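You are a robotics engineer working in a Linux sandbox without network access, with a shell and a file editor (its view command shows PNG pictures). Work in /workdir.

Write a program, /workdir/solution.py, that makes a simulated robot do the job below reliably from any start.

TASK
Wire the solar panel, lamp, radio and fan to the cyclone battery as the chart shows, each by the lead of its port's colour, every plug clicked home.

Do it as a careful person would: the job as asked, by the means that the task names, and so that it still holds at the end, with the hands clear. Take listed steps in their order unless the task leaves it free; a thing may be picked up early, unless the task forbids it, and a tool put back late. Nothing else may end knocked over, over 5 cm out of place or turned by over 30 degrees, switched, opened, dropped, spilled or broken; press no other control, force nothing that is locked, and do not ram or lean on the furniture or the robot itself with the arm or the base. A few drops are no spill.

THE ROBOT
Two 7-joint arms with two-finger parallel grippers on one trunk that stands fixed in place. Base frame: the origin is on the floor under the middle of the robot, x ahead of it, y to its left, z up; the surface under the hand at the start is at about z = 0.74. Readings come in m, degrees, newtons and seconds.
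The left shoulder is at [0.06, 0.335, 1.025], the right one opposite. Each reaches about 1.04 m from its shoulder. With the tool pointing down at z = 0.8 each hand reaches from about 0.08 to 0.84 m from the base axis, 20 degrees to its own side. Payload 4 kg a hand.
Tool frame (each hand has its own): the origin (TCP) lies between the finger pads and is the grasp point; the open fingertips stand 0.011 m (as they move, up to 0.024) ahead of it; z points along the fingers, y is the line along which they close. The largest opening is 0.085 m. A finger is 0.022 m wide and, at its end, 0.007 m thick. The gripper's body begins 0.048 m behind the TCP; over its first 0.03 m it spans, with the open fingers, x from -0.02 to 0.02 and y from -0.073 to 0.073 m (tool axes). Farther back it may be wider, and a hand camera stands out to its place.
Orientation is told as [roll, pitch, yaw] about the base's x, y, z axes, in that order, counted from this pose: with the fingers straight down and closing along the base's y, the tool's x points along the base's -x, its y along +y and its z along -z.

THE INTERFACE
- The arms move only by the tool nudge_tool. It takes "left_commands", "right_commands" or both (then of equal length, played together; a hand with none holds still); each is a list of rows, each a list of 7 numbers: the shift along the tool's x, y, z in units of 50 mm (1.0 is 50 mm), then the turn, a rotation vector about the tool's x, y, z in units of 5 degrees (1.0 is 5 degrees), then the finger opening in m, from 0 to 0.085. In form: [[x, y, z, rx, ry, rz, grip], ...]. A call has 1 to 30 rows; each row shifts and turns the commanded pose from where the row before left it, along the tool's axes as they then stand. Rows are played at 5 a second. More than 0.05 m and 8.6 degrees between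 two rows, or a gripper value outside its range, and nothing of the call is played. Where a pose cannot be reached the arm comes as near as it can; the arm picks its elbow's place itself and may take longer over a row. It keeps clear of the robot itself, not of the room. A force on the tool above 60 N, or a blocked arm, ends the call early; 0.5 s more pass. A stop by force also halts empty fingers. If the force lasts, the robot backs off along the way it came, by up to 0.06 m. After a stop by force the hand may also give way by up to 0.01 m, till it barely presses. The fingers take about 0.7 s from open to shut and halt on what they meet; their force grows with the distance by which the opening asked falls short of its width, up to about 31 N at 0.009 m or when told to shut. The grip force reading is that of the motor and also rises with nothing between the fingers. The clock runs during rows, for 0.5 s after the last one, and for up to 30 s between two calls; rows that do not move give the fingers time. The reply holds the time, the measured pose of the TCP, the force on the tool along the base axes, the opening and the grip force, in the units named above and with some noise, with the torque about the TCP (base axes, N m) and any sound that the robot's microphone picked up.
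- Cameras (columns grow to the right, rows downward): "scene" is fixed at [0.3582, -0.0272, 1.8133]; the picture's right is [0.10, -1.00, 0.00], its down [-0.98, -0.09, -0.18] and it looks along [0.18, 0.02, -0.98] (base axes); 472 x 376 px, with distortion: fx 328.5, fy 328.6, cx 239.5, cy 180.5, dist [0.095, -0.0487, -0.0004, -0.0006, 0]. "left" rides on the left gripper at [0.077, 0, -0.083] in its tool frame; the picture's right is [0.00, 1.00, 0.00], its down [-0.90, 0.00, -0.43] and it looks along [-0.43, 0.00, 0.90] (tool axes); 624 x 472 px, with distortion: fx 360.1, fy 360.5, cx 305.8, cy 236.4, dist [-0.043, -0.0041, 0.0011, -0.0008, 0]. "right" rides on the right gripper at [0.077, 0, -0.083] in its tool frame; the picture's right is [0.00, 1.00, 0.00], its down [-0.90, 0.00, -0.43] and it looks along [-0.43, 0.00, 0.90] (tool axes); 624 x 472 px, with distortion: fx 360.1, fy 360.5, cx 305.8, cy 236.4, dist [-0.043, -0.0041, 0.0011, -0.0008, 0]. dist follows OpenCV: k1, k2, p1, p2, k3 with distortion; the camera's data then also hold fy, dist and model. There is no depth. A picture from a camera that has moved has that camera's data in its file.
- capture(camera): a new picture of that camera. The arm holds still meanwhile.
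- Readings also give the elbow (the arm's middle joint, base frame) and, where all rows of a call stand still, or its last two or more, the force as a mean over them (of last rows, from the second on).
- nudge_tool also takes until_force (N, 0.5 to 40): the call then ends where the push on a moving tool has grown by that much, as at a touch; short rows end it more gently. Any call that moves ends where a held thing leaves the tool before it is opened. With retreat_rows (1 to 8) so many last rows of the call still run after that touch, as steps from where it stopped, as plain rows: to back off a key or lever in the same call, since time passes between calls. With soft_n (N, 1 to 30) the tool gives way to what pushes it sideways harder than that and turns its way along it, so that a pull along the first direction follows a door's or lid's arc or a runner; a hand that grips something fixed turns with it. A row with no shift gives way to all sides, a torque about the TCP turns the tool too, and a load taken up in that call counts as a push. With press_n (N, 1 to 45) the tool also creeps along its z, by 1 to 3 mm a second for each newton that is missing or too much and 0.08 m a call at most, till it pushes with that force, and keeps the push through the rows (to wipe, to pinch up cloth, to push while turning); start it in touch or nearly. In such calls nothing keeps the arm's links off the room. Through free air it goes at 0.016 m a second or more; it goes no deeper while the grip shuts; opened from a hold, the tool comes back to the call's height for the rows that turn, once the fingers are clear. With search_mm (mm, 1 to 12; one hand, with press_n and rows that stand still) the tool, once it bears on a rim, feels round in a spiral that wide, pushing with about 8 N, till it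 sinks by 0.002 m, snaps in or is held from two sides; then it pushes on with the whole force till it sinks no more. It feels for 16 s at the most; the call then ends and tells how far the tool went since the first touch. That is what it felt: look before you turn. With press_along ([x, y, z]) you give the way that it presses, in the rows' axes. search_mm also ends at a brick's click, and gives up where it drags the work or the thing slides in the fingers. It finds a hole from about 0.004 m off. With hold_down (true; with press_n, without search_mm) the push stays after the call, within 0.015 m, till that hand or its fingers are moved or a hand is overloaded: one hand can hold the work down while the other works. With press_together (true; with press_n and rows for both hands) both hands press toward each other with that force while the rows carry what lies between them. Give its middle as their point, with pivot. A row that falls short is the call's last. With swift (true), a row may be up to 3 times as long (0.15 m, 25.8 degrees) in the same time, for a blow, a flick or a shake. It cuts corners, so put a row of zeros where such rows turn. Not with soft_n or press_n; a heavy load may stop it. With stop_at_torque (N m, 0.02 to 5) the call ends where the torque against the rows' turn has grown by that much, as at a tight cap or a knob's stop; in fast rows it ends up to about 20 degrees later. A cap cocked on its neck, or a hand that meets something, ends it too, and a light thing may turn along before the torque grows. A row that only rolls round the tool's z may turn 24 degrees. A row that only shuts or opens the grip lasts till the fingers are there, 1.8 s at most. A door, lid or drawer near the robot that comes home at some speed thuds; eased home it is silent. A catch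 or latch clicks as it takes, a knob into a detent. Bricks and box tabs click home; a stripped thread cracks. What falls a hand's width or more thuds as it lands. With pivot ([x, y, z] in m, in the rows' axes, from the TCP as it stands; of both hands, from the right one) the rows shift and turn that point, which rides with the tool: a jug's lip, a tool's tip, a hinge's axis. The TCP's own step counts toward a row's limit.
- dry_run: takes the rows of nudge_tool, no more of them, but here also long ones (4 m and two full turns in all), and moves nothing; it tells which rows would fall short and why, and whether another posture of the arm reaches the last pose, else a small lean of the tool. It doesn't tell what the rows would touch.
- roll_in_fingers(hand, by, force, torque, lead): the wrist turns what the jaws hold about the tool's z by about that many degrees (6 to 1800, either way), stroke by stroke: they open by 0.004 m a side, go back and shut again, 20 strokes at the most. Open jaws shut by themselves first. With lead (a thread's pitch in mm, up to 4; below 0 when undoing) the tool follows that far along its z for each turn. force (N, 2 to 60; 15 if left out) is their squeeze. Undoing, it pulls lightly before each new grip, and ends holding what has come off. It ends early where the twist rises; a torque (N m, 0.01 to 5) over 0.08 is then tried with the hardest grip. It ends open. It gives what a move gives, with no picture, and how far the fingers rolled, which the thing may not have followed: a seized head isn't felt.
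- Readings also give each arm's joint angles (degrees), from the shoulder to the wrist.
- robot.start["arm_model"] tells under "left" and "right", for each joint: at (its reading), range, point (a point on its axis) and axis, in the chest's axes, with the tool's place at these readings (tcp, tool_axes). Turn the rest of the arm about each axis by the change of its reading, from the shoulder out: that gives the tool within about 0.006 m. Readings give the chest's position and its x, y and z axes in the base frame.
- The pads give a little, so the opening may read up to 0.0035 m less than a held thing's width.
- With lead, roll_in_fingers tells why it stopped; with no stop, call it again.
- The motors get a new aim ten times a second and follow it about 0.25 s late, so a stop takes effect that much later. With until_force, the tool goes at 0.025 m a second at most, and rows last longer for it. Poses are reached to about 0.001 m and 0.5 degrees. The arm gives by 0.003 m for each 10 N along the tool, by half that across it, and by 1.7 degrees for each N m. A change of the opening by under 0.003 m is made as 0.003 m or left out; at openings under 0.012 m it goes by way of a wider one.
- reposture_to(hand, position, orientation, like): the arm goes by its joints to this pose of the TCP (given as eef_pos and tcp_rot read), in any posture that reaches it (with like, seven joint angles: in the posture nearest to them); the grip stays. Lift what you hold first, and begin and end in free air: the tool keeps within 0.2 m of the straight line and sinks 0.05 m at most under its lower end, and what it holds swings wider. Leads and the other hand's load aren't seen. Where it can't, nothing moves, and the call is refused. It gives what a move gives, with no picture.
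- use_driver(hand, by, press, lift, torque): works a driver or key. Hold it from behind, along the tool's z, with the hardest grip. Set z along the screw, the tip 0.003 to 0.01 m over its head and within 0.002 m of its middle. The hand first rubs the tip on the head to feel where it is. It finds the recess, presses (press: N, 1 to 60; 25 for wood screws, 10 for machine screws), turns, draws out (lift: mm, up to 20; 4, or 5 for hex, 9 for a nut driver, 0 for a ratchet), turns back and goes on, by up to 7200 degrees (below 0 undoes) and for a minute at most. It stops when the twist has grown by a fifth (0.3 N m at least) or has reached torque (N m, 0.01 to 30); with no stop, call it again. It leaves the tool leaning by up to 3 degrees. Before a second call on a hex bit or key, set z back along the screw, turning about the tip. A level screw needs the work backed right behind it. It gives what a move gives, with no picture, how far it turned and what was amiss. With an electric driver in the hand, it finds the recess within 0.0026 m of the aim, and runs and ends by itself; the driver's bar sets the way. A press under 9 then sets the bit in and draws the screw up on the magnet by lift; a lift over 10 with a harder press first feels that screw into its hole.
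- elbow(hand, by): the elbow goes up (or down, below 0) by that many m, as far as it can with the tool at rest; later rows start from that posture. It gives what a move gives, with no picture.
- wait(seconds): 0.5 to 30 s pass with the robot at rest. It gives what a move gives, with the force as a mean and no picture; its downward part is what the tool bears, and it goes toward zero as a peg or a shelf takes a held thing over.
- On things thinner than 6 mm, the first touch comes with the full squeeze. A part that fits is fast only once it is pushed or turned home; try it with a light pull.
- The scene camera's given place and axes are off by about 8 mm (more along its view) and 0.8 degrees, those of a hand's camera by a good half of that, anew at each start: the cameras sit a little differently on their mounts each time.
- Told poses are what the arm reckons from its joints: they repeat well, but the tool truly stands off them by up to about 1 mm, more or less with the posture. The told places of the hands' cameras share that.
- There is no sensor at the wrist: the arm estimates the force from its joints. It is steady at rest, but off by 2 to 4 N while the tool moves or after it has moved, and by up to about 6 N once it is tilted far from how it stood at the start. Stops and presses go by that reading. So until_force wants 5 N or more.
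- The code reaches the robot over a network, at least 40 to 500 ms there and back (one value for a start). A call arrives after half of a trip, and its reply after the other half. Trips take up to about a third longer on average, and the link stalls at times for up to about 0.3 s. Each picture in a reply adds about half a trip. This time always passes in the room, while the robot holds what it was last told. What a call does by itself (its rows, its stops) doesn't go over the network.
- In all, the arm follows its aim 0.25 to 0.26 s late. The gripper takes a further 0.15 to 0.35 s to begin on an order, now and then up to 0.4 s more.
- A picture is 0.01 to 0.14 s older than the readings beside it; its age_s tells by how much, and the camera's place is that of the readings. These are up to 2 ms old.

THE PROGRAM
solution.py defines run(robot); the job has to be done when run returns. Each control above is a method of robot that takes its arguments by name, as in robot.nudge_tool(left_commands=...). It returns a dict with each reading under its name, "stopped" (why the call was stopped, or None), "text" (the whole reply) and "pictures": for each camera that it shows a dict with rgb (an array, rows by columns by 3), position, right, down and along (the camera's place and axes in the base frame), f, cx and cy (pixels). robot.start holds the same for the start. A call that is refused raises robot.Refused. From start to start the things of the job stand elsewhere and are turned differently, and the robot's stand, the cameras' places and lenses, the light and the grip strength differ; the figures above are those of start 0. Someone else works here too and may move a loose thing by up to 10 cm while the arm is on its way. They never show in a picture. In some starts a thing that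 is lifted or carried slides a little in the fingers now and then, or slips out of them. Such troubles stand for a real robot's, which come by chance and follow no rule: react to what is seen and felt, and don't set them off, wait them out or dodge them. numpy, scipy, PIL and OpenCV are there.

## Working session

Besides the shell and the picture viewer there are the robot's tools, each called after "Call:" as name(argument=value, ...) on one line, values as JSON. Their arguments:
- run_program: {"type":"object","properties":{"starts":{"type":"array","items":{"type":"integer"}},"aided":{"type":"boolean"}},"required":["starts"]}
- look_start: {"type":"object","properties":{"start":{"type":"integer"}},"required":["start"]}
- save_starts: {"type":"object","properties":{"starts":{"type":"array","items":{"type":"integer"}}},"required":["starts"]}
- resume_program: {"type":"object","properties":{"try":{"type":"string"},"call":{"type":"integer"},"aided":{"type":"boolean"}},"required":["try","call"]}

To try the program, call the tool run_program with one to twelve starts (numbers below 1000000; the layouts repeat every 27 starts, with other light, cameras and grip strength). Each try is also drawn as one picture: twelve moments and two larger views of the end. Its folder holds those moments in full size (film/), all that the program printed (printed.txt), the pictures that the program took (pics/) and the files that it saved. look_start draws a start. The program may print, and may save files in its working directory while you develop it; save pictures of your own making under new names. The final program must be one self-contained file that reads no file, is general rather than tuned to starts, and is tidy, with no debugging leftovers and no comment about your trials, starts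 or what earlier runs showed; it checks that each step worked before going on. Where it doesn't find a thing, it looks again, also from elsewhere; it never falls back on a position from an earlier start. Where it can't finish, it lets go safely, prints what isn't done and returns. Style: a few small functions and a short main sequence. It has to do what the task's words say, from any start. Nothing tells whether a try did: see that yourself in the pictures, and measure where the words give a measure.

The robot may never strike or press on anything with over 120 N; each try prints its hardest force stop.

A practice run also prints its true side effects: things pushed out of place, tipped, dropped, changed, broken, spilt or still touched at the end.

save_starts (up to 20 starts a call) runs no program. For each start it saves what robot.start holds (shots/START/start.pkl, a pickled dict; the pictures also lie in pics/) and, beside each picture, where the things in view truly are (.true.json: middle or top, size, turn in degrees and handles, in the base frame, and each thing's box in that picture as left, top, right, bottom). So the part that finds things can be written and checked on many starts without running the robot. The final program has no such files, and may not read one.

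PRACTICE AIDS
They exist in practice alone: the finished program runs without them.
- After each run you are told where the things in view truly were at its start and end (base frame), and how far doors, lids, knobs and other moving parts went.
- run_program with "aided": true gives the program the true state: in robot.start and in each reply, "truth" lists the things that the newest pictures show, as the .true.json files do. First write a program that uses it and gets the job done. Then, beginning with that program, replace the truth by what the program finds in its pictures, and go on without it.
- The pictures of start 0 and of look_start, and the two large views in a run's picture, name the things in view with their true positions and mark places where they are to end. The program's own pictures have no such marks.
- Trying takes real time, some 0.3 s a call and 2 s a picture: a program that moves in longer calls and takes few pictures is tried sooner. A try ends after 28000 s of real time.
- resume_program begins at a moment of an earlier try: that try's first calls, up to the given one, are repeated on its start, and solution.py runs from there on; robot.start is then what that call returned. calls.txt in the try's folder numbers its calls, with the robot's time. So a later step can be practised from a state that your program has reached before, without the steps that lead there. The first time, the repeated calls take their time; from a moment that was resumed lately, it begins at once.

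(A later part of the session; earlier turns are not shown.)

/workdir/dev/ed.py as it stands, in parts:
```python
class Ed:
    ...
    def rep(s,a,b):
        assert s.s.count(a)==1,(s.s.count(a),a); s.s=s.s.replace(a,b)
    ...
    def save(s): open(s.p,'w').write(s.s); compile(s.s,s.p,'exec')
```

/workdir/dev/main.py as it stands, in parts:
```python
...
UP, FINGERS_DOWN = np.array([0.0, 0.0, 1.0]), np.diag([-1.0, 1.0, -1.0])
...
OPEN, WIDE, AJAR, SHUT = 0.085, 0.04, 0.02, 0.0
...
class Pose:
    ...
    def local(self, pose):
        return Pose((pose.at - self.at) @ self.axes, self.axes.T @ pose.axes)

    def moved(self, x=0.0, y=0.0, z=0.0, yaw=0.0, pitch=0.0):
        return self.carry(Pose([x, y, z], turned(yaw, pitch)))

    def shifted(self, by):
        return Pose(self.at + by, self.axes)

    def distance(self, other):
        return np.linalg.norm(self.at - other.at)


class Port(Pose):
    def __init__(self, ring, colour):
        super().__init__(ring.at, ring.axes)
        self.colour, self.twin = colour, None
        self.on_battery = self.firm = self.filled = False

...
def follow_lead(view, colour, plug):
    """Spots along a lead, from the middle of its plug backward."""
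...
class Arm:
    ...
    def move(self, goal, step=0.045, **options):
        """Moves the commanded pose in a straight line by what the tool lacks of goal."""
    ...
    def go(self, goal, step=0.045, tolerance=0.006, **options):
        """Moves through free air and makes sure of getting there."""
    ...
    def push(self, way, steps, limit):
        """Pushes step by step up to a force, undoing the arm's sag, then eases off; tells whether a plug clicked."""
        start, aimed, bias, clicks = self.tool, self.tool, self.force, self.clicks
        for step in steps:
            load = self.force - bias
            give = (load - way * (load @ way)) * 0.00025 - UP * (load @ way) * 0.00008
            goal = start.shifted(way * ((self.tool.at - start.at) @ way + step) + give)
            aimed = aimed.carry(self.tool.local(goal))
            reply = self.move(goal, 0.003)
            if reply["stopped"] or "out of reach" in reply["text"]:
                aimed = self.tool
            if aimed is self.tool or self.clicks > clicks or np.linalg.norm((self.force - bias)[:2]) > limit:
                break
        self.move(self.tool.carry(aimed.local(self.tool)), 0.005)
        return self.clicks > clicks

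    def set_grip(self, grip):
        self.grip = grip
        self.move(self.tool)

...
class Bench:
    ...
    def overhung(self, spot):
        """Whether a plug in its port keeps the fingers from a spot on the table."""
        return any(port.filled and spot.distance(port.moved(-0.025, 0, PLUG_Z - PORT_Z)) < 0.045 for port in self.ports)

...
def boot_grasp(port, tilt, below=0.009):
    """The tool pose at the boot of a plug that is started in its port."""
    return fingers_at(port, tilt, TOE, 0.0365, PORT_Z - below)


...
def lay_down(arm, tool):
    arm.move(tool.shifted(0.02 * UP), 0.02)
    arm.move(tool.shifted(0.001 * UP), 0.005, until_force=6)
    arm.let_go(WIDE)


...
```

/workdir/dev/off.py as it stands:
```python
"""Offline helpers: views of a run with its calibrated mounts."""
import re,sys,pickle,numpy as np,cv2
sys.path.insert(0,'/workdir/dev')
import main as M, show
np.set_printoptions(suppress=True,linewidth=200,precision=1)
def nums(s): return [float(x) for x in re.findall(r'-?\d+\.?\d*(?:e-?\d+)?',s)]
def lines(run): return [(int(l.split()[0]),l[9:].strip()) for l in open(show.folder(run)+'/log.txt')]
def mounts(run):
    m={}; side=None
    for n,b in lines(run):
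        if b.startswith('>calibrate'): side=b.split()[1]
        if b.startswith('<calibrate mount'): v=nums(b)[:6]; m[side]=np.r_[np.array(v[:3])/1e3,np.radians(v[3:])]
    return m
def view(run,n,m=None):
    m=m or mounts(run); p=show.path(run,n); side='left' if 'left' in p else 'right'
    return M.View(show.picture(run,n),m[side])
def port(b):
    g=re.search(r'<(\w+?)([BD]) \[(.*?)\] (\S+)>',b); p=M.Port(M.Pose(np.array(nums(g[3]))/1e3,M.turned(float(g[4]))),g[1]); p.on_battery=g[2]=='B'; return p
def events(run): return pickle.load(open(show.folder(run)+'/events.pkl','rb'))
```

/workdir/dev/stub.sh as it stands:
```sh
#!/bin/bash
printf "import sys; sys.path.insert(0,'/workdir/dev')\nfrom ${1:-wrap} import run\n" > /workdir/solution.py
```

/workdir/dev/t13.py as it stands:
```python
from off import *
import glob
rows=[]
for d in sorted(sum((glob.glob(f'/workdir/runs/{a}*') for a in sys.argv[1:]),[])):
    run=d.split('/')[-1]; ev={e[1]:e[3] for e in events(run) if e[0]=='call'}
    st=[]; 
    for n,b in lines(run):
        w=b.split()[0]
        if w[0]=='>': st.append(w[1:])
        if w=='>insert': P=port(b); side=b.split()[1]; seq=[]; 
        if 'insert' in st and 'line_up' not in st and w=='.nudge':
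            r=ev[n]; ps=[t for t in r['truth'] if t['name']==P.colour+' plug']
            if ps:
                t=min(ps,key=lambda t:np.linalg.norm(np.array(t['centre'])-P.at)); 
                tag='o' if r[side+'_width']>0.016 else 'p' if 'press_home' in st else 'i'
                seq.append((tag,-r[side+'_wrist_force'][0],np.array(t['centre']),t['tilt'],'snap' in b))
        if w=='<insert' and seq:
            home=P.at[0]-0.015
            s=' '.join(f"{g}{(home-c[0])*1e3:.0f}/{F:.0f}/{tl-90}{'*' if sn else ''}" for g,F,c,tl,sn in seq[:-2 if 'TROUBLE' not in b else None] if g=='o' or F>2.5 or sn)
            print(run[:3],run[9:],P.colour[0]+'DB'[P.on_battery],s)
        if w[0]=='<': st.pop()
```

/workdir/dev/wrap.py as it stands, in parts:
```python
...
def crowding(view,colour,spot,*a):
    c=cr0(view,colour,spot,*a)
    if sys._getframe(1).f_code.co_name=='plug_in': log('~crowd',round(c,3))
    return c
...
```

```bash
cd /workdir/dev; cat main.py | sed -n 400,800p
```

```text
                      key=lambda way: (-min(spare[way], 0.02), tilts.index(way[1]), way[0].parked))

    def way(self, poses, tilts, choice=0):
        ways = self.ways(poses, tilts)
        if not ways:
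            raise Trouble("no arm reaches there")
        return ways[choice % len(ways)]

    def gate(self, arm, at):
        """The pose high over the table by which an arm comes to a place or leaves it."""
        return Pose([min(at[0], self.aisle, 0.45), arm.out * np.clip(arm.out * at[1], -0.05, 0.4), HIGH], aim(0, 12))

    def withdraw(self, arm):
        x, y, z = arm.tool.at
        if x > self.aisle + 0.005 or z < LOW - 0.005:
            arm.move(Pose([min(x, self.aisle), y, max(z, LOW)], arm.tool.axes))

    def park(self, arm):
        if arm.tool.at[2] < HIGH - 0.02:
            self.withdraw(arm)
            arm.move(self.gate(arm, arm.tool.at))
        if not arm.parked:
            arm.swing(Pose([0.38, arm.out * 0.55, HIGH], aim(arm.out * 50, 0)))
            arm.parked = True

    def bring(self, arm, goal, grip):
        """Takes an empty hand to goal, clear of the devices and with the other arm out of the way."""
        self.park(next(other for other in self.arms if other is not arm))
        if arm.parked:
            arm.swing(self.gate(arm, goal.at))
            arm.parked = False
        if np.linalg.norm(goal.at[:2] - arm.tool.at[:2]) > 0.06:
            self.withdraw(arm)
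            if goal.at[0] > self.aisle or goal.at[2] < LOW:
                arm.move(Pose([min(goal.at[0], self.aisle), goal.at[1], max(goal.at[2], LOW)], goal.axes))
        arm.grip = grip
        arm.go(goal)

    def look_at(self, target, yaw, tilts, distance, off=1.0, grip=SHUT):
        arm, tilt = self.way(lambda tilt: [viewpoint(target, aim(yaw, tilt), distance, off)], tilts)
        self.bring(arm, viewpoint(target, aim(yaw, tilt), distance, off), grip)
        return arm.look()


# ---------------------------------------------------------------- the ports

def find_ports(bench):
    """Looks along the row till two ports of each colour are known; gives them in the order of the work."""
    ports = []
    for x, y, tilt in SURVEY:
        arm = bench.arms[int(y < 0)]
        bench.bring(arm, Pose([x, y, HIGH], aim(0, tilt)), OPEN)
        view = arm.look()
        for colour in CHART:
            for ring in find_rings(view, colour):
                ring.at = view.cast(view.project(ring.at), PORT_Z)
                ports = [p for p in ports if p.colour != colour or p.distance(ring) > 0.05] + [Port(ring, colour)]
        pairs = [[p for p in ports if p.colour == colour] for colour in CHART]
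        if all(len(pair) == 2 for pair in pairs):
            for pair in pairs:
                pair.sort(key=lambda port: -sum(map(port.distance, ports)))
                pair[0].twin, pair[1].twin = pair[::-1]
                pair[1].on_battery = pair[1].firm = True
            return sum(pairs, [])
    raise Trouble("not all eight ports were found")


def calibrate(bench, arm):
    """Finds how a hand's camera truly sits, from the battery's ports seen from several sides."""
    ports = [port for port in bench.ports if port.on_battery]
    middle = np.mean([port.at for port in ports], axis=0)
    bench.bring(arm, viewpoint(middle, aim(0, 15), 0.28), SHUT)
    sights = []
    for yaw, tilt, roll, distance in CALIBRATION:
        arm.move(viewpoint(middle, aim(arm.out * yaw, tilt, arm.out * roll), distance))
        view = arm.look()
        sights += [(view, i, view.axes @ (ring.at - view.at)) for i, port in enumerate(ports)
                   for ring in find_rings(view, port.colour) if ring.distance(port) < 0.05]

    def misfit(x):
        errors = [x[:6] / [0.004, 0.004, 0.012, 0.006, 0.006, 0.006], [(x[6] - PORT_Z) / 0.0005]]
        for view, i, seen in sights:
            view.remount(x[:6])
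            due = view.axes @ ([*x[7 + 2 * i:9 + 2 * i], x[6]] - view.at)
            errors.append(np.r_[(due[:2] / due[2] - seen[:2] / seen[2]) / 0.0012, (due[2] / seen[2] - 1) / 0.01])
        return np.concatenate(errors)

    guess = np.r_[np.zeros(6), PORT_Z, np.ravel([port.at[:2] for port in ports])]
    best = least_squares(misfit, guess, loss="soft_l1", x_scale="jac")
    if len(sights) < 12 or np.percentile(np.abs(best.fun), 90) > 3:
        raise Trouble(f"the {arm.side} camera could not be calibrated")
    arm.mount = best.x[:6]
    for port, place in zip(ports, best.x[7:].reshape(-1, 2)):
        port.at[:2] = place
    return best


def update_port(view, port):
    """Takes a port's pose from a picture; tells whether it was seen."""
    near = [r for r in find_rings(view, port.colour) if r.distance(port) < min(0.13, r.distance(port.twin))]
    guess = Pose(view.cast(view.project(near[0].at), PORT_Z), near[0].axes) if near else port
    outline, reaches = (ring_outline, (2, 2)) if near else (rim_outline, (10, 6, 3, 2))
    ring, score = fit(view, port.colour, outline, guess, UPRIGHT, reaches)
    if score > 0.55:
        port.firm = port.on_battery or port.firm and ring.distance(port) < 0.006
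        port.at, port.axes = ring.at, turned(ring.yaw)
    return score > 0.55


def look_at_port(bench, port):
    for yaw, distance in ((0, 0.22), (20, 0.3), (-20, 0.3)):
        view = bench.look_at(port.at, yaw, (15, 10), distance)
        if update_port(view, port):
            return view
    raise Trouble(f"the {port} was not found")


def shove(bench, port, stroke):
    """Pushes on a port with shut fingers, by that stroke or till its device stands."""
    length = np.linalg.norm(stroke)
    way = np.array(stroke) / length
    before = Pose(port.at - 0.012 * way, turned())
    arm, tilt = bench.way(lambda tilt: [fingers_at(before, tilt, TOE, 0, PORT_Z)], (20, 15, 10))
    start = fingers_at(before, tilt, TOE, 0, PORT_Z)
    bench.bring(arm, start.moved(z=-HOVER), SHUT)
    arm.go(start, until_force=8)
    arm.push(way, [0.016] + [0.006] * round(length / 0.006), 23)
    port.at = port.at + way * max((arm.tool.at - start.at) @ way - 0.012, 0)
    arm.move(arm.tool.shifted([-0.03, 0, 0.02]))
    look_at_port(bench, port)


def back_up(bench, port):
    """Slides a light device squarely against the rail behind it, so that it stands firm for its plug."""
    shove(bench, port, [0.09, 0, 0])
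    for _ in range(3):
        if abs(port.yaw) > 2:
            aside = DEPTH * np.sin(np.radians(port.yaw))
            shove(bench, port, [0.01 + 0.4 * abs(aside), aside, 0])
    port.firm = True


def examine(bench, port):
    """Looks whether a port holds a plug at all; one that stands out no longer counts as home."""
    view = look_at_port(bench, port)
    occupied = view.shows(port.colour, port.point(circle(-0.018, 0.003))).mean() > 0.5
    if occupied and port.filled:
        fits = [fit(view, port.colour, boot_outline, port.moved(-gap), SEATED, (5, 3, 2)) for gap in (0, 0.006, 0.012)]
        port.filled = port.distance(max(fits, key=lambda found: found[1])[0]) < 0.0038
    port.filled = port.filled and occupied
    return occupied


# ---------------------------------------------------------------- the plugs

def find_plug(bench, port):
    """The loose plug that is nearest a port along the row, and the picture that shows it."""
    best = None
    for before, beside, yaw in SEARCH:
        target = np.array([port.at[0] - before, port.at[1] + port.toward * beside, TABLE])
        view = bench.look_at(target, yaw, (0, -8), 0.3, off=10, grip=OPEN)
        plugs = sorted(find_plugs(view, port), key=lambda plug: port.toward * plug.at[1])
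        if plugs:
            best = plugs[0], view
            if port.twin.filled or len(plugs) > 1 or plugs[0].distance(port) < plugs[0].distance(port.twin):
                break
    if best is None:
        raise Trouble(f"no loose {port.colour} plug was found")
    return best


def plug_grasp(plug, tilt):
    return fingers_at(plug, tilt, HEEL, 0.0245, TABLE + 0.0015)


def boot_grasp(port, tilt, below=0.009):
    """The tool pose at the boot of a plug that is started in its port."""
    return fingers_at(port, tilt, TOE, 0.0365, PORT_Z - below)


def lookouts(port):
    """Where a held plug waits so that the camera sees both it and the port."""
    return [port.moved(-0.04, port.toward * 0.05, 0.065), port.moved(-0.07, port.toward * 0.065, 0.06)]


def errand(plug, port):
    """The poses that a hand passes to bring a plug to a port, by tilt, and the tilts that clear the device."""
    def poses(tilt):
        hand = plug.local(plug_grasp(plug, tilt))
        return [place.carry(hand) for place in (plug, plug.moved(-0.017, 0, HOVER), lookouts(port)[0], port.moved(-0.03))]
    return poses, (20, 16) if port.on_battery else (20, 15, 10)


def take(arm, tool, widths):
    """Comes down on a lead and shuts the fingers on it."""
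    arm.go(tool.moved(z=-0.02), tolerance=0.001, until_force=8)
    arm.move(tool, 0.005, until_force=8)
    if arm.tool.at[2] < tool.at[2] + 0.003:
        arm.set_grip(SHUT)
    if not widths[0] < arm.width < widths[1]:
        arm.let_go()
        raise Trouble("the fingers did not get a clean hold of the lead")


def lay_down(arm, tool):
    arm.move(tool.shifted(0.02 * UP), 0.02)
    arm.move(tool.shifted(0.001 * UP), 0.005, until_force=6)
    arm.let_go(WIDE)


def make_room(bench, view, plug, port, choice):
    """Moves a plug that is hemmed in or out of reach to a free place, holding its lead where there is room."""
    spot = min(follow_lead(view, port.colour, plug), key=lambda spot: crowding(view, port.colour, spot)
               + 0.3 * spot.distance(plug) + 3 * max(0, spot.at[0] - port.at[0] + 0.05) + 0.2 * bench.overhung(spot))
    turn = np.clip(-plug.yaw, -60, 60)
    spot = spot.moved(yaw=180 * (abs(spot.moved(yaw=turn / 2).yaw) > 90))
    places = [Pose([bench.aisle + x, plug.at[1] + y, PLUG_Z], turned(plug.yaw + turn))
              for x in np.arange(-0.07, 0.021, 0.015) for y in np.arange(-0.12, 0.121, 0.015)]
    places.sort(key=lambda place: crowding(view, port.colour, place.moved(-0.018), 0.03, np.inf)
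                + 0.3 * place.distance(plug) + 0.15 * place.distance(port) + 0.15 * place.distance(port.twin))
    for place in places:
        def poses(tilt):
            tool = fingers_at(spot, tilt, HEEL, 0.011, TABLE + 0.0005)
            return [tool, place.carry(plug.local(tool))]
        if bench.ways(*errand(place, port)) and bench.ways(poses, (8, 0)):
            break
    arm, tilt = bench.way(poses, (8, 0), choice)
    start, end = poses(tilt)
    bench.bring(arm, start.moved(z=-HOVER), AJAR)
    take(arm, start, (0.001, 0.016))
    arm.move(arm.tool.shifted(0.012 * UP), 0.005)
    lay_down(arm, end)


def pick(bench, arm, plug, colour, tilt):
    """Takes a plug off the table; gives its pose in the tool's frame."""
    bench.bring(arm, plug_grasp(plug, tilt).moved(z=-HOVER), AJAR)
    plug, score = fit(arm.look(), colour, plug_outline, plug, LYING, (12, 6, 3, 2))
    if score < 0.5:
        raise Trouble(f"the {colour} plug is no longer where it was seen")
    take(arm, plug_grasp(plug, tilt), (0.011, 0.0148))
    held = arm.tool.local(Pose(plug.at, turned(arm.tool.yaw)))
    held.at[1] = 0
    return held


def line_up(bench, arm, held, port):
    """Carries the held plug to just before its port, measuring both on the way."""
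    hand = held.local(Pose([0, 0, 0], turned()))
    arm.go(Pose([min(arm.tool.at[0], bench.aisle), arm.tool.at[1], LOW], arm.tool.axes), 0.02)
    for lookout in lookouts(port):
        arm.go(lookout.carry(hand), 0.02)
        view = arm.look()
        plug, score = fit(view, port.colour, boot_outline, arm.tool.carry(held), HELD)
        if update_port(view, port) and score > 0.68 and arm.width > 0.011:
            break
    else:
        raise Trouble(f"the plug has shifted in the fingers, or the {port} is out of sight")
    hand = plug.local(arm.tool)
    arm.go(port.moved(-0.03, 0, 0.03).carry(hand), 0.02)
    arm.go(port.moved(-0.016, 0, 0.0004).carry(hand), 0.02, tolerance=0.0008)


def insert(arm, port, tilt):
    """Starts the held plug in its port, then grips its boot and pushes on its shoulder till it clicks."""
    if arm.push(port.axes[:, 0], [0.011] + [0.003] * 8, 14):
        return
    if arm.width > 0.011:
        arm.set_grip(AJAR)
        arm.move(boot_grasp(port, tilt), 0.006)
        arm.set_grip(SHUT)
    if arm.width < 0.003 or not arm.push(port.axes[:, 0], [0.005] * 16, 40):
        port.firm = port.on_battery
        raise Trouble(f"the plug did not click into the {port}")


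def put_back(bench, arm, tool):
    """Draws a held plug away from the ports and lays it down with the hand at that pose."""
    if arm.width > 0.003:
        arm.move(arm.tool.shifted([min(-0.02, bench.aisle - arm.tool.at[0]), 0, 0]), 0.01)
        bench.withdraw(arm)
        lay_down(arm, Pose(np.minimum(tool.at, [bench.aisle - 0.02, 1, 1]), tool.axes))


def take_out(bench, port, choice):
    """Takes a plug that hangs loose in its port back to the table."""
    def poses(tilt):
        return [boot_grasp(port, tilt, 0.022), plug_grasp(port.moved(-0.08), tilt)]
    arm, tilt = bench.way(poses, (15, 10), choice)
    start, end = poses(tilt)
    bench.bring(arm, start.moved(z=-HOVER), AJAR)
    take(arm, start, (0.003, 0.016))
    put_back(bench, arm, end)


def fetchable_plug(bench, port, attempt):
    """Finds the plug for a port, and first moves it to a better place where that is needed."""
    plug, view = find_plug(bench, port)
    middle = plug.moved(-0.014)
    hemmed_in = crowding(view, port.colour, middle) > 0.015 or bench.overhung(middle) or plug.at[0] > port.at[0] - 0.02
    if hemmed_in or abs(plug.yaw) > 50 or attempt % 3 == 2 or not bench.ways(*errand(plug, port)):
        make_room(bench, view, plug, port, attempt // 2)
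        plug, view = find_plug(bench, port)
    return plug


def plug_in(bench, port, attempt):
    """One attempt at a port. A plug that does not go in is laid back where it was taken."""
    if examine(bench, port):
        take_out(bench, port, attempt // 2)
    if not port.firm:
        back_up(bench, port)
    plug = fetchable_plug(bench, port, attempt)
    arm, tilt = bench.way(*errand(plug, port), attempt // 2)
    held = pick(bench, arm, plug, port.colour, tilt)
    place = arm.tool
    try:
        line_up(bench, arm, held, port)
        insert(arm, port, tilt)
    except Trouble:
        put_back(bench, arm, place)
        raise
    port.filled = True
    arm.let_go()


# ---------------------------------------------------------------- the job

def prepare(bench):
    bench.ports = find_ports(bench)
    for arm in bench.arms[::-1]:
        calibrate(bench, arm)


def stand_clear(bench):
    for arm in bench.arms:
        bench.park(arm)


def run(robot):
    def works(step, *arguments):
        try:
            step(bench, *arguments)
            return True
        except (Trouble, robot.Refused) as trouble:
            print(trouble)
            return False

    bench = Bench(robot)
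    works(stand_clear)
    ready = any(works(prepare) for _ in range(3))
    for first in range(0, 18, 6):
        if ready and not all(port.filled for port in bench.ports):
            for port in bench.ports:
                for attempt in range(first, first + 6):
                    if not port.filled:
                        works(plug_in, port, attempt)
            for port in bench.ports[::-1]:
                works(examine, port)
    works(stand_clear)
    undone = [str(port) for port in bench.ports if not port.filled] if bench.ports else ["every port"]
    print("Not done: " + ", ".join(undone) if undone else "All eight plugs are home.")
```

```bash
cd /workdir/dev; cat ed.py; cp main.py main_v3.py; cat > e30.py <<'EOF'
from ed import Ed
e = Ed()
e.rep('''        arm.set_grip(AJAR)
        arm.move(boot_grasp(port, tilt), 0.006)
        arm.set_grip(SHUT)''', '''        arm.set_grip(AJAR)
        arm.go(boot_grasp(port, tilt), 0.006, tolerance=0.001)
        arm.set_grip(SHUT)''')
e.rep('''arm.push(way, [0.016] + [0.006] * round(length / 0.006), 23)''', '''arm.push(way, [0.014] + [0.004] * round(length / 0.004 + 0.5), 23)''')
e.rep('''            reply = self.move(goal, 0.003)''', '''            reply = self.move(goal, 0.002)''')
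e.rep('''    arm.move(tool.shifted(0.02 * UP), 0.02)
    arm.move(tool.shifted(0.001 * UP), 0.005, until_force=6)
''', '''    """Carries a held lead to that pose, or as far as it comes without a pull, and leaves it on the table."""
    arm.move(tool.shifted(0.02 * UP), 0.02, until_force=7)
    arm.move(Pose([*arm.tool.at[:2], tool.at[2] + 0.001], tool.axes), 0.005, until_force=6)
''')
e.save()
EOF
python3 e30.py; sed -n '/^def lay_down/,/^def pick/p' main.py; ./p.sh 023_start127 0 400 q | grep -n "insert\|boot" | head -5; cat p.sh; ls runs 2>/dev/null; ls /workdir/runs | tail -5
```

```text
class Ed:
    def __init__(s,p='/workdir/dev/main.py'): s.p=p; s.s=open(p).read()
    def rep(s,a,b):
        assert s.s.count(a)==1,(s.s.count(a),a); s.s=s.s.replace(a,b)
    def between(s,a,b,new):
        i=s.s.index(a); j=s.s.index(b,i) if b else len(s.s); s.s=s.s[:i]+new+s.s[j:]
    def save(s): open(s.p,'w').write(s.s); compile(s.s,s.p,'exec')
def lay_down(arm, tool):
    """Carries a held lead to that pose, or as far as it comes without a pull, and leaves it on the table."""
    arm.move(tool.shifted(0.02 * UP), 0.02, until_force=7)
    arm.move(Pose([*arm.tool.at[:2], tool.at[2] + 0.001], tool.axes), 0.005, until_force=6)
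    arm.let_go(WIDE)


def make_room(bench, view, plug, port, choice):
    """Moves a plug that is hemmed in or out of reach to a free place, holding its lead where there is room."""
    spot = min(follow_lead(view, port.colour, plug), key=lambda spot: crowding(view, port.colour, spot)
               + 0.3 * spot.distance(plug) + 3 * max(0, spot.at[0] - port.at[0] + 0.05) + 0.2 * bench.overhung(spot))
    turn = np.clip(-plug.yaw, -60, 60)
    spot = spot.moved(yaw=180 * (abs(spot.moved(yaw=turn / 2).yaw) > 90))
    places = [Pose([bench.aisle + x, plug.at[1] + y, PLUG_Z], turned(plug.yaw + turn))
              for x in np.arange(-0.07, 0.021, 0.015) for y in np.arange(-0.12, 0.121, 0.015)]
    places.sort(key=lambda place: crowding(view, port.colour, place.moved(-0.018), 0.03, np.inf)
                + 0.3 * place.distance(plug) + 0.15 * place.distance(port) + 0.15 * place.distance(port.twin))
    for place in places:
        def poses(tilt):
            tool = fingers_at(spot, tilt, HEEL, 0.011, TABLE + 0.0005)
            return [tool, place.carry(plug.local(tool))]
        if bench.ways(*errand(place, port)) and bench.ways(poses, (8, 0)):
            break
    arm, tilt = bench.way(poses, (8, 0), choice)
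    start, end = poses(tilt)
    bench.bring(arm, start.moved(z=-HOVER), AJAR)
    take(arm, start, (0.001, 0.016))
    arm.move(arm.tool.shifted(0.012 * UP), 0.005)
    lay_down(arm, end)


def pick(bench, arm, plug, colour, tilt):
117: 81 142 >insert left <redD [605.3 229.8 782. ] 0.2> 20
131: 94 164 <insert None <redD [605.3 229.8 782. ] 0.2>
169:113 193 >insert left <redB [581.8 -78.6 782. ] 4.4> 20
183:126 215 <insert None <redB [581.8 -78.6 782. ] 4.4>
253:167 282 >insert left <yellowD [605. 69.2 782. ] 0.3> 20
#!/bin/bash
awk -v a=$2 -v b=$3 '$1>=a && $1<=b' /workdir/runs/$1/log.txt | grep -v '^ *[0-9]* *[0-9]* *[<>]\(let_go\|line_up\|update_port  \|look_at\|find_plugs  \|push\|lay_down\)' | sed 's/  */ /g; s/\.nudge //' | if [ -z "$4" ]; then sed 's/ q \[[^]]*\]//'; else cat; fi | cut -c1-170
022_start125
022_start127
022_start128
023_start127
023_start128
```

```bash
cd /workdir/dev; cat > e31.py <<'EOF'
from ed import Ed
e = Ed()
e.rep('''        arm.set_grip(AJAR)
        arm.go(boot_grasp(port, tilt), 0.006, tolerance=0.001)
''', '''        started = port.moved(y=port.local(arm.tool).at[1])
        arm.set_grip(AJAR)
        arm.go(boot_grasp(started, tilt), 0.006, tolerance=0.001)
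''')
e.rep('''[0.014] + [0.004] * round(length / 0.004 + 0.5), 23)''', '''[0.016] + [0.004] * round(length / 0.004), 23)''')
e.rep('''        self.colour, self.twin = colour, None
''', '''        self.colour, self.twin, self.tried = colour, None, []
''')
e.rep('''    spot = min(follow_lead(view, port.colour, plug), key=lambda spot: crowding(view, port.colour, spot)
               + 0.3 * spot.distance(plug) + 3 * max(0, spot.at[0] - port.at[0] + 0.05) + 0.2 * bench.overhung(spot))
''', '''    def awkwardness(spot):
        return (crowding(view, port.colour, spot) + 0.3 * spot.distance(plug) + 0.2 * bench.overhung(spot)
                + 3 * max(0, spot.at[0] - port.at[0] + 0.05) + 0.1 * sum(spot.distance(old) < 0.015 for old in port.tried))

    spot = min(follow_lead(view, port.colour, plug), key=awkwardness)
    port.tried.append(spot)
''')
e.rep('''    arm.move(arm.tool.shifted(0.012 * UP), 0.005)
    lay_down(arm, end)''', '''    arm.move(arm.tool.shifted((0.035 if arm.width > 0.008 else 0.012) * UP), 0.005)
    lay_down(arm, end)''')
e.rep('''    if hemmed_in or abs(plug.yaw) > 50 or attempt''', '''    if hemmed_in or abs(plug.yaw) > (50 if attempt else 85) or attempt''')
e.save()
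EOF
python3 e31.py; ./stub.sh; cat /workdir/solution.py; grep -n "def \|wrap" wrap.py | head -30
```

```text
import sys; sys.path.insert(0,'/workdir/dev')
from wrap import run
1:"""Development wrapper: runs dev/main.py and logs its steps against the truth."""
7:def log(*a):
9:def fmt(v):
21:    def __init__(s,r): s._r=r; s.start=r.start; s.Refused=r.Refused; S['truth']=r.start.get('truth',[])
22:    def __getattr__(s,name):
23:        def call(**kw):
37:def true_plug(at,colour=None):
45:def fit(view,tint,outline,guess,spread,*a):
54:def traced(f):
55:    @functools.wraps(f)
56:    def g(*a,**k):
69:def crowding(view,colour,spot,*a):
74:def run(robot):
```

Call:
run_program(starts=[128,127,21,22,23,24,26], aided=true)

```text
start 128: the program ran to its end; ended at 629 s after 399 calls; force stops 0; side effects: none; picture: runs/024_start128/film.png
truly, at the start (base frame, m): red lead middle [0.328, 0.272, 0.743]; red plug middle [0.409, 0.098, 0.746], turned -103.0 degrees; red plug middle [0.466, 0.404, 0.746], turned -103.0 degrees; yellow lead middle [0.319, 0.091, 0.743]; yellow plug middle [0.405, 0.055, 0.746], turned -79.0 degrees; yellow plug middle [0.372, 0.16, 0.746], turned -78.0 degrees; blue lead middle [0.371, -0.117, 0.743]; blue plug middle [0.427, -0.035, 0.746], turned -71.0 degrees; blue plug middle [0.455, -0.157, 0.746], turned -71.0 degrees; green lead middle [0.329, -0.146, 0.743]; green plug middle [0.444, 0.013, 0.746], turned -89.0 degrees; green plug middle [0.436, -0.309, 0.746], turned -89.0 degrees; storm radio middle [0.581, -0.15, 0.808], turned -86.0 degrees; cyclone battery middle [0.594, 0.045, 0.835], turned -91.0 degrees; battery fan middle [0.597, -0.293, 0.838], turned -95.0 degrees; storm lamp middle [0.581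, 0.205, 0.827], turned -90.0 degrees
truly, at the end (base frame, m): red lead middle [0.441, 0.218, 0.761]; red plug middle [0.53, 0.07, 0.782], turned -91.0 degrees; red plug middle [0.54, 0.377, 0.782], turned -90.0 degrees; yellow lead middle [0.463, 0.166, 0.769]; yellow plug middle [0.53, 0.117, 0.782], turned -91.0 degrees; yellow plug middle [0.541, 0.208, 0.782], turned -90.0 degrees; blue lead middle [0.46, -0.087, 0.777]; blue plug middle [0.527, -0.024, 0.782], turned -91.0 degrees; blue plug middle [0.539, -0.148, 0.782], turned -89.0 degrees; green lead middle [0.424, -0.135, 0.756]; green plug middle [0.529, 0.023, 0.782], turned -91.0 degrees; green plug middle [0.541, -0.296, 0.782], turned -91.0 degrees; solar panel middle [0.606, 0.377, 0.862], turned -90.0 degrees; battery fan middle [0.606, -0.296, 0.838], turned -90.0 degrees
All eight plugs are home.

start 127: the program ran to its end; ended at 762 s after 455 calls; force stops 0; side effects: none; picture: runs/024_start127/film.png
truly, at the start (base frame, m): red lead middle [0.423, 0.088, 0.743]; red plug middle [0.536, -0.067, 0.746], turned -92.0 degrees; red plug middle [0.533, 0.244, 0.746], turned -92.0 degrees; yellow lead middle [0.445, 0.05, 0.743]; yellow plug middle [0.534, 0.02, 0.746], turned -75.0 degrees; yellow plug middle [0.494, 0.123, 0.746], turned -75.0 degrees; blue lead middle [0.408, -0.226, 0.743]; blue plug middle [0.489, -0.169, 0.746], turned -92.0 degrees; blue plug middle [0.474, -0.293, 0.746], turned -92.0 degrees; green lead middle [0.362, -0.3, 0.739]; green plug middle [0.475, -0.14, 0.746], turned -88.0 degrees; green plug middle [0.473, -0.46, 0.746], turned -88.0 degrees; storm radio middle [0.632, -0.289, 0.808], turned -93.0 degrees; battery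 fan middle [0.643, -0.439, 0.838], turned -78.0 degrees; cyclone battery middle [0.634, -0.099, 0.835], turned -85.0 degrees; storm lamp middle [0.639, 0.073, 0.827], turned -96.0 degrees
truly, at the end (base frame, m): red lead middle [0.471, 0.071, 0.755]; red plug middle [0.567, -0.081, 0.782], turned -85.0 degrees; red plug middle [0.59, 0.23, 0.782], turned -90.0 degrees; yellow lead middle [0.505, 0.02, 0.776]; yellow plug middle [0.563, -0.034, 0.782], turned -85.0 degrees; yellow plug middle [0.591, 0.069, 0.782], turned -90.0 degrees; blue lead middle [0.509, -0.236, 0.775]; blue plug middle [0.575, -0.174, 0.782], turned -86.0 degrees; blue plug middle [0.591, -0.289, 0.782], turned -90.0 degrees; green lead middle [0.465, -0.283, 0.757]; green plug middle [0.571, -0.128, 0.782], turned -85.0 degrees; green plug middle [0.591, -0.428, 0.782], turned -90.0 degrees; battery fan middle [0.656, -0.428, 0.838], turned -90.0 degrees
the left hand did not get there: stopped in row 5 (left hand): the held thing left the tool
the right hand did not get there: stopped in row 6 (right hand): the held thing left the tool
All eight plugs are home.

start 21: the program ran to its end; ended at 594 s after 379 calls; force stops 0; side effects: none; picture: runs/024_start21/film.png
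truly, at the start (base frame, m): red lead middle [0.354, 0.091, 0.743]; red plug middle [0.451, -0.076, 0.746], turned -98.0 degrees; red plug middle [0.48, 0.235, 0.746], turned -98.0 degrees; yellow lead middle [0.401, 0.005, 0.743]; yellow plug middle [0.488, -0.028, 0.746], turned -77.0 degrees; yellow plug middle [0.452, 0.076, 0.746], turned -77.0 degrees; blue lead middle [0.357, -0.239, 0.743]; blue plug middle [0.412, -0.157, 0.746], turned -71.0 degrees; blue plug middle [0.442, -0.278, 0.746], turned -70.0 degrees; green lead middle [0.304, -0.295, 0.739]; green plug middle [0.376, -0.113, 0.746], turned -75.0 degrees; green plug middle [0.45, -0.425, 0.746], turned -75.0 degrees; storm radio middle [0.59, -0.284, 0.808], turned -85.0 degrees; battery fan middle [0.603, -0.448, 0.838], turned -92.0 degrees; cyclone battery middle [0.584, -0.103, 0.835], turned -89.0 degrees; storm lamp middle [0.573, 0.065, 0.827], turned -98.0 degrees
truly, at the end (base frame, m): red lead middle [0.42, 0.077, 0.755]; red plug middle [0.517, -0.081, 0.781], turned -89.0 degrees; red plug middle [0.54, 0.235, 0.782], turned -90.0 degrees; yellow lead middle [0.455, 0.016, 0.776]; yellow plug middle [0.515, -0.034, 0.782], turned -88.0 degrees; yellow plug middle [0.541, 0.059, 0.782], turned -90.0 degrees; blue lead middle [0.456, -0.231, 0.774]; blue plug middle [0.52, -0.175, 0.782], turned -89.0 degrees; blue plug middle [0.541, -0.281, 0.781], turned -90.0 degrees; green lead middle [0.418, -0.29, 0.756]; green plug middle [0.519, -0.128, 0.782], turned -88.0 degrees; green plug middle [0.539, -0.448, 0.782], turned -90.0 degrees; battery fan middle [0.606, -0.449, 0.838], turned -90.0 degrees; storm radio middle [0.606, -0.281, 0.808], turned -90.0 degrees
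All eight plugs are home.

start 22: the program ran to its end; ended at 618 s after 397 calls; force stops 0; side effects: none; picture: runs/024_start22/film.png
truly, at the start (base frame, m): red lead middle [0.362, 0.207, 0.743]; red plug middle [0.484, 0.059, 0.746], turned -88.0 degrees; red plug middle [0.463, 0.37, 0.746], turned -88.0 degrees; yellow lead middle [0.373, 0.204, 0.743]; yellow plug middle [0.426, 0.127, 0.746], turned -112.0 degrees; yellow plug middle [0.455, 0.233, 0.746], turned -112.0 degrees; blue lead middle [0.394, -0.039, 0.743]; blue plug middle [0.49, -0.015, 0.746], turned -112.0 degrees; blue plug middle [0.431, -0.125, 0.746], turned -112.0 degrees; green lead middle [0.378, -0.129, 0.743]; green plug middle [0.494, 0.029, 0.746], turned -89.0 degrees; green plug middle [0.485, -0.293, 0.746], turned -89.0 degrees; storm radio middle [0.581, -0.151, 0.808], turned -88.0 degrees; battery fan middle [0.579, -0.296, 0.838], turned -90.0 degrees; cyclone battery middle [0.605, 0.05, 0.835], turned -90.0 degrees; storm lamp middle [0.576, 0.237, 0.827], turned -78.0 degrees
truly, at the end (base frame, m): red lead middle [0.432, 0.231, 0.756]; red plug middle [0.539, 0.074, 0.781], turned -90.0 degrees; red plug middle [0.54, 0.392, 0.782], turned -90.0 degrees; yellow lead middle [0.47, 0.185, 0.775]; yellow plug middle [0.54, 0.121, 0.782], turned -90.0 degrees; yellow plug middle [0.54, 0.248, 0.782], turned -89.0 degrees; blue lead middle [0.467, -0.085, 0.776]; blue plug middle [0.539, -0.02, 0.782], turned -90.0 degrees; blue plug middle [0.541, -0.15, 0.782], turned -90.0 degrees; green lead middle [0.43, -0.134, 0.756]; green plug middle [0.54, 0.027, 0.782], turned -90.0 degrees; green plug middle [0.541, -0.296, 0.782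], turned -90.0 degrees; solar panel middle [0.606, 0.392, 0.862], turned -90.0 degrees; battery fan middle [0.606, -0.296, 0.838], turned -90.0 degrees
All eight plugs are home.

start 23: the program ran to its end; ended at 646 s after 392 calls; force stops 0; side effects: none; picture: runs/024_start23/film.png
truly, at the start (base frame, m): red lead middle [0.286, 0.243, 0.743]; red plug middle [0.377, 0.074, 0.746], turned -99.0 degrees; red plug middle [0.416, 0.383, 0.746], turned -100.0 degrees; yellow lead middle [0.348, 0.168, 0.743]; yellow plug middle [0.439, 0.146, 0.746], turned -69.0 degrees; yellow plug middle [0.39, 0.245, 0.746], turned -69.0 degrees; blue lead middle [0.324, -0.104, 0.743]; blue plug middle [0.403, -0.045, 0.746], turned -90.0 degrees; blue plug middle [0.391, -0.169, 0.746], turned -90.0 degrees; green lead middle [0.274, -0.146, 0.742]; green plug middle [0.361, 0.03, 0.746], turned -79.0 degrees; green plug middle [0.409, -0.288, 0.746], turned -79.0 degrees; storm radio middle [0.521, -0.148, 0.808], turned -86.0 degrees; battery fan middle [0.527, -0.292, 0.838], turned -96.0 degrees; cyclone battery middle [0.543, 0.047, 0.835], turned -88.0 degrees; storm lamp middle [0.55, 0.224, 0.827], turned -92.0 degrees
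truly, at the end (base frame, m): red lead middle [0.373, 0.22, 0.756]; red plug middle [0.477, 0.068, 0.782], turned -88.0 degrees; red plug middle [0.491, 0.374, 0.782], turned -90.0 degrees; yellow lead middle [0.411, 0.171, 0.777]; yellow plug middle [0.475, 0.115, 0.782], turned -88.0 degrees; yellow plug middle [0.49, 0.224, 0.782], turned -90.0 degrees; blue lead middle [0.411, -0.087, 0.778]; blue plug middle [0.48, -0.026, 0.782], turned -88.0 degrees; blue plug middle [0.49, -0.146, 0.783], turned -89.0 degrees; green lead middle [0.372, -0.138, 0.756]; green plug middle [0.478, 0.021, 0.782], turned -88.0 degrees; green plug middle [0.491, -0.296, 0.782], turned -92.0 degrees; solar panel middle [0.556, 0.374, 0.862], turned -90.0 degrees; battery fan middle [0.556, -0.297, 0.838], turned -90.0 degrees
All eight plugs are home.

start 24: the program ran to its end; ended at 573 s after 370 calls; force stops 0; side effects: none; picture: runs/024_start24/film.png
truly, at the start (base frame, m): red lead middle [0.26, 0.257, 0.741]; red plug middle [0.344, 0.085, 0.746], turned -102.0 degrees; red plug middle [0.396, 0.392, 0.746], turned -102.0 degrees; yellow lead middle [0.353, 0.202, 0.743]; yellow plug middle [0.408, 0.126, 0.746], turned -110.0 degrees; yellow plug middle [0.434, 0.233, 0.746], turned -110.0 degrees; blue lead middle [0.34, -0.158, 0.743]; blue plug middle [0.384, -0.069, 0.746], turned -63.0 degrees; blue plug middle [0.429, -0.186, 0.746], turned -63.0 degrees; green lead middle [0.278, -0.089, 0.742]; green plug middle [0.437, 0.026, 0.746], turned -107.0 degrees; green plug middle [0.33, -0.277, 0.746], turned -107.0 degrees; storm lamp middle [0.551, 0.214, 0.827], turned -86.0 degrees; storm radio middle [0.547, -0.154, 0.808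], turned -100.0 degrees; solar panel middle [0.546, 0.389, 0.862], turned -94.0 degrees; cyclone battery middle [0.555, 0.05, 0.835], turned -90.0 degrees
truly, at the end (base frame, m): red lead middle [0.382, 0.229, 0.756]; red plug middle [0.49, 0.074, 0.782], turned -90.0 degrees; red plug middle [0.491, 0.387, 0.782], turned -90.0 degrees; yellow lead middle [0.417, 0.168, 0.775]; yellow plug middle [0.489, 0.12, 0.782], turned -89.0 degrees; yellow plug middle [0.491, 0.216, 0.782], turned -90.0 degrees; blue lead middle [0.419, -0.091, 0.774]; blue plug middle [0.489, -0.021, 0.782], turned -89.0 degrees; blue plug middle [0.491, -0.16, 0.782], turned -90.0 degrees; green lead middle [0.38, -0.137, 0.756]; green plug middle [0.49, 0.026, 0.782], turned -89.0 degrees; green plug middle [0.489, -0.301, 0.782], turned -90.0 degrees; solar panel middle [0.556, 0.387, 0.862], turned -90.0 degrees; battery fan middle [0.556, -0.3, 0.838], turned -90.0 degrees
All eight plugs are home.

start 26: the program ran to its end; ended at 603 s after 382 calls; force stops 0; side effects: none; picture: runs/024_start26/film.png
truly, at the start (base frame, m): red lead middle [0.38, 0.185, 0.743]; red plug middle [0.49, 0.027, 0.746], turned -93.0 degrees; red plug middle [0.493, 0.339, 0.746], turned -93.0 degrees; yellow lead middle [0.397, 0.198, 0.743]; yellow plug middle [0.443, 0.117, 0.746], turned -117.0 degrees; yellow plug middle [0.482, 0.22, 0.746], turned -117.0 degrees; blue lead middle [0.379, -0.102, 0.743]; blue plug middle [0.478, -0.091, 0.746], turned -120.0 degrees; blue plug middle [0.404, -0.193, 0.746], turned -120.0 degrees; green lead middle [0.327, -0.2, 0.742]; green plug middle [0.394, -0.015, 0.746], turned -73.0 degrees; green plug middle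 [0.477, -0.326, 0.746], turned -73.0 degrees; storm radio middle [0.592, -0.187, 0.808], turned -93.0 degrees; battery fan middle [0.598, -0.341, 0.838], turned -99.0 degrees; cyclone battery middle [0.592, 0.009, 0.835], turned -90.0 degrees; storm lamp middle [0.589, 0.184, 0.827], turned -90.0 degrees
truly, at the end (base frame, m): red lead middle [0.423, 0.188, 0.756]; red plug middle [0.526, 0.033, 0.782], turned -90.0 degrees; red plug middle [0.54, 0.344, 0.782], turned -90.0 degrees; yellow lead middle [0.461, 0.134, 0.775]; yellow plug middle [0.526, 0.079, 0.782], turned -90.0 degrees; yellow plug middle [0.539, 0.185, 0.782], turned -90.0 degrees; blue lead middle [0.46, -0.127, 0.777]; blue plug middle [0.525, -0.062, 0.781], turned -90.0 degrees; blue plug middle [0.54, -0.188, 0.783], turned -89.0 degrees; green lead middle [0.426, -0.181, 0.756]; green plug middle [0.526, -0.015, 0.782], turned -90.0 degrees; green plug middle [0.541, -0.347, 0.782], turned -90.0 degrees; battery fan middle [0.606, -0.347, 0.838], turned -90.0 degrees; solar panel middle [0.606, 0.344, 0.862], turned -90.0 degrees
All eight plugs are home.
```

```bash
cd /workdir/dev; python3 summ.py 024 | cut -c1-220 | head -80; python3 t13.py 024 | head -70
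```

```text
== 024_start127 snaps 17 14 16 13 23 25 24 15 | gaps 1.2/.95 1.1/.95 1.2/1.00 1.1/.97 2.0/.95 1.1/.97 1.4/.90 1.1/1.00
   43 redD s10:25 y0.9 L20 @71 the held thing left the tool
   192 yellowB ROOM@199 L20 held[0.2 0.8 0.1]0.0 s1.00 err[-1.2 0.2 0.5] y-0 t90 i6:13* 
   372 greenB R20 @386 the held thing left the tool
== 024_start128 snaps 24 23 19 16 9 8 25 21 | gaps 0.4/.95 1.0/.97 1.2/1.00 1.1/.97 1.0/.95 0.7/1.00 0.8/.97 0.9/1.00
   127 yellowD s11:26 y-0.1 ROOM@150 L20 held[-0.3 -1. -0. ]0.5 s0.94 err[-0.8 -0.9 -0.2] y1 t90 i6:15 i4:19* 
== 024_start21 snaps 12 11 22 16 13 16 15 19 | gaps 0.4/.93 1.1/.92 0.2/.97 0.9/1.00 1.5/.97 -0.1/.97 0.8/1.00 1.5/1.00
   24 calibrate mount [-1.  -0.9 -0.3] [0.51, -0.08, 0.22] z 780.7 n 28 p90 1.63
   242 blueB R20 held[ 0. -0.3 0.1]0.4 s0.63 err[-2.9 0. 0.2] y-1 t90 held[-0.1 -0.3 -0.1]0.2 s0.71 err[-3.5 -0.3 -0.4] y-1 t90 i6:16* 
== 024_start22 snaps 14 13 8 16 19 10 15 9 | gaps 0.4/.92 0.1/1.00 0.9/1.00 0.0/1.00 0.1/.92 0.7/.94 1.6/1.00 0.4/.95
   166 yellowB ROOM@174 L20 held[-0.1 -0.2 -0.1]0.7 s1.00 err[-0.8 0.7 0.2] y-0 t90 i5:14 i4:16* 
== 024_start23 snaps 22 11 16 10 25 10 19 16 | gaps 0.7/.95 1.1/1.00 0.8/.97 0.3/.92 0.9/1.00 0.3/.97 0.7/1.00 0.5/.97
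   25 calibrate mount [-5.9  0.7 -3.5] [-0.04, -0.01, 0.08] z 782.8 n 28 p90 1.52
== 024_start24 snaps 19 12 16 14 11 15 10 12 | gaps 0.8/1.00 1.7/.97 1.1/1.00 0.6/1.00 1.7/.97 0.6/.97 0.8/1.00 0.5/.97
   253 greenD s9:28 y0.2 ROOM@274 R10 held[-0.2 0.3 0.2]0.1 s1.00 err[0.3 0.8 0. ] y0 t90 i4:10* 
== 024_start26 snaps 10 22 9 23 26 16 9 13 | gaps 0.8/.95 0.6/.97 1.8/.97 0.6/.97 0.7/.95 1.9/.97 1.2/1.00 1.4/.97
024 127 rD i7/6/0 i6/8/1 i5/9/1 i4/12/0 i3/17/0 o3/-0/0 o3/-2/0 i3/7/1 i3/16/2
024 127 rB i7/4/-2 i6/7/-2 i5/10/-2 i5/13/-2 i4/14/-2 o4/-0/-2 o4/-1/-2 o4/-1/-2 i4/7/-1 i4/12/-1
024 127 yD i7/4/-1 i6/8/-2 i5/11/-1 i4/14/-1 o4/-1/-1 o4/-1/-1 i4/7/0 i4/13/1
024 127 yB i6/4/0 i5/6/0 i4/10/0 i4/13/0
024 127 bD i9/5/1 i8/9/1 i7/13/2 o7/-2/2 o7/-4/2 i7/5/4 i7/12/3 i6/19/4
024 127 bB i8/7/1 i7/10/1 i6/14/1 o6/-0/1 o6/-4/1 i6/7/4 i6/13/4 i5/19/3
024 127 gD i9/7/1 i8/10/1 i8/12/1 o8/-1/1 o8/-3/1 i8/7/3 i7/13/3 i6/21/3
024 127 gB i7/6/0 i6/8/0 i6/10/-1 i5/15/-2 o5/-1/-1 o5/-4/-1 i5/5/0 i5/14/0
024 128 rD i8/6/-2 i6/8/-2 i6/12/-1 i5/14/-2 o5/0/-2 o5/-2/-2 i5/7/0 i5/15/0 i4/20/-1
024 128 rB i7/6/0 i6/9/0 i5/12/0 i4/15/1 i4/3/1 o4/0/1 o4/-2/1 i4/7/2 i4/15/2 i4/20/2
024 128 yD i8/5/-1 i6/7/-1 i5/11/-1 i5/13/-1 i3/15/-1 o3/-0/-1 o3/-2/-1 i3/7/2 i3/14/1
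024 128 yB i7/6/-2 i5/9/-2 i5/11/-3 i3/14/-2 o3/0/-2 o3/-2/-2 i3/6/-1 i1/11/-2
024 128 bD i6/5/-2 i5/7/-2 i4/9/-2
024 128 bB i7/4/0 i6/7/0 i4/8/0
024 128 gD i8/8/-1 i6/11/2 i5/14/1 i4/18/1 o4/1/1 o4/-1/1 i4/7/2 i4/16/3 i3/23/1
024 128 gB i7/10/-1 i6/12/0 i5/14/0 i4/16/0 o4/2/0 o4/-0/0 o4/-1/0 i4/7/2 i4/13/1 i4/19/0
024 21 rD i8/5/0 i7/9/0 i6/11/0 i4/12/0
024 21 rB i7/5/1 i6/9/1 i4/11/1
024 21 yD i9/4/0 i8/9/0 i7/14/1 i7/16/0 o6/-2/0 o6/-1/0 i6/7/1 i6/14/2 i5/21/2
024 21 yB i9/4/0 i8/6/-1 i7/10/0 i6/13/-1 i6/16/0 o5/-2/-1 o5/-2/-1 i5/6/1 i5/14/0
024 21 bD i4/7/3 i3/9/2 i2/13/3 o2/2/3 o2/-2/3 i2/8/3
024 21 bB i4/7/-1 i3/9/-2 i2/13/-1 i1/16/-2
024 21 gD i6/9/-1 i5/11/0 i4/14/-1
024 21 gB i9/5/1 i8/8/0 i7/9/1 i6/11/1 i6/14/0 o6/-1/0 o6/-2/0 i6/6/1 i5/12/2 i5/18/1
024 22 rD i6/5/1 i5/7/1 i4/8/1 i4/13/0 i1/11/-3
024 22 rB i7/4/-1 i7/7/0 i6/10/1 i5/14/1 o5/-1/1 o5/-1/1 i5/6/2 i5/13/2
024 22 yD i7/4/0 i5/6/0 i4/7/0
024 22 yB i8/5/-1 i6/7/-1 i6/11/-1 i5/14/-1 o5/-0/-1 o5/-2/-1 i5/6/0 i5/14/1
024 22 bD i7/5/-1 i7/8/0 i6/10/0 i5/13/0 o5/-1/0 o5/-0/0 i5/7/1 i5/13/1 i5/17/2
024 22 bB i6/4/-1 i6/6/-1 i4/9/-1
024 22 gD i7/5/-1 i6/7/0 i6/11/0 i5/13/0 o5/-2/0 o5/-4/0 i5/5/1 i5/14/2
024 22 gB i5/5/0 i4/7/0 i2/9/1
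024 23 rD i9/7/-2 i8/10/1 i7/12/1 i6/16/1 o6/0/1 o6/-2/1 i6/5/2 i6/13/3 i5/19/1
024 23 rB i7/5/1 i6/8/1 i4/10/1
024 23 yD i8/6/-2 i7/10/-1 i6/13/-1 i6/14/-2 o6/-0/-2 o6/-1/-2 i6/5/-2 i6/11/-1 i5/14/-2
024 23 yB i7/5/0 i6/8/0 i5/9/0 i3/10/0
024 23 bD i9/7/-2 i7/10/-2 i7/12/-2 i6/14/-3 i6/3/-2 o6/2/-2 o6/-1/-2 i6/6/-2 i6/12/-2 i6/18/-3 i4/22/-4
024 23 bB i7/6/0 i6/8/0 i4/9/0
024 23 gD i8/6/0 i7/9/-1 i6/11/0 i5/14/0 o5/-1/0 o5/-1/0 i5/7/1 i4/16/1
024 23 gB i8/4/0 i7/6/0 i6/10/1 i5/13/1 o5/-1/0 o5/-1/0 i5/8/1 i3/12/0
024 24 rD i8/6/-2 i7/9/-2 i6/12/-1 i4/13/-1 i2/15/-1 o2/0/-1 o2/-0/-1 i2/8/0 i2/15/0
024 24 rB i7/5/-2 i6/8/-1 i5/11/-1 i3/12/-1
024 24 yD i8/5/-2 i6/8/-2 i5/10/-2 i5/12/-1 i4/14/0 i2/14/1
024 24 yB i8/5/0 i7/8/0 i6/11/0 i5/14/0
024 24 bD i8/6/-1 i7/10/-1 i5/10/1
024 24 bB i8/7/0 i7/10/0 i6/13/0 i4/15/0
024 24 gD i8/6/-1 i6/10/-1
024 24 gB i8/6/0 i7/8/0 i5/11/0 i3/11/1
024 26 rD i8/4/-1 i7/8/-1 i6/10/-1
024 26 rB i9/7/-2 i9/10/-2 i7/12/-2 i7/16/-3 i7/3/-3 o7/0/-3 o7/-2/-3 i7/7/-2 i7/14/-2 i6/19/-2
024 26 yD i9/4/0 i8/6/1 i7/8/1
024 26 yB i10/4/-1 i9/7/-1 i7/10/-1 i7/12/-1 i6/16/-1 o6/-2/-1 o6/-1/-1 i6/7/0 i6/15/1 i6/22/0
024 26 bD i9/5/-3 i8/7/-2 i8/10/-2 i7/11/-3 i7/15/-3 o7/-1/-2 o7/-2/-2 i7/5/-2 i6/11/-2 i6/15/-2 i6/20/-2 i3/23/-5
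024 26 bB i9/7/0 i8/9/0 i7/12/0 i7/14/0 i6/18/0 o6/1/0 o6/-2/0 i6/6/1 i6/13/1
024 26 gD i7/4/-2 i6/8/-2 i3/7/-2
024 26 gB i8/3/1 i6/8/1 i5/10/1 i3/13/1
```

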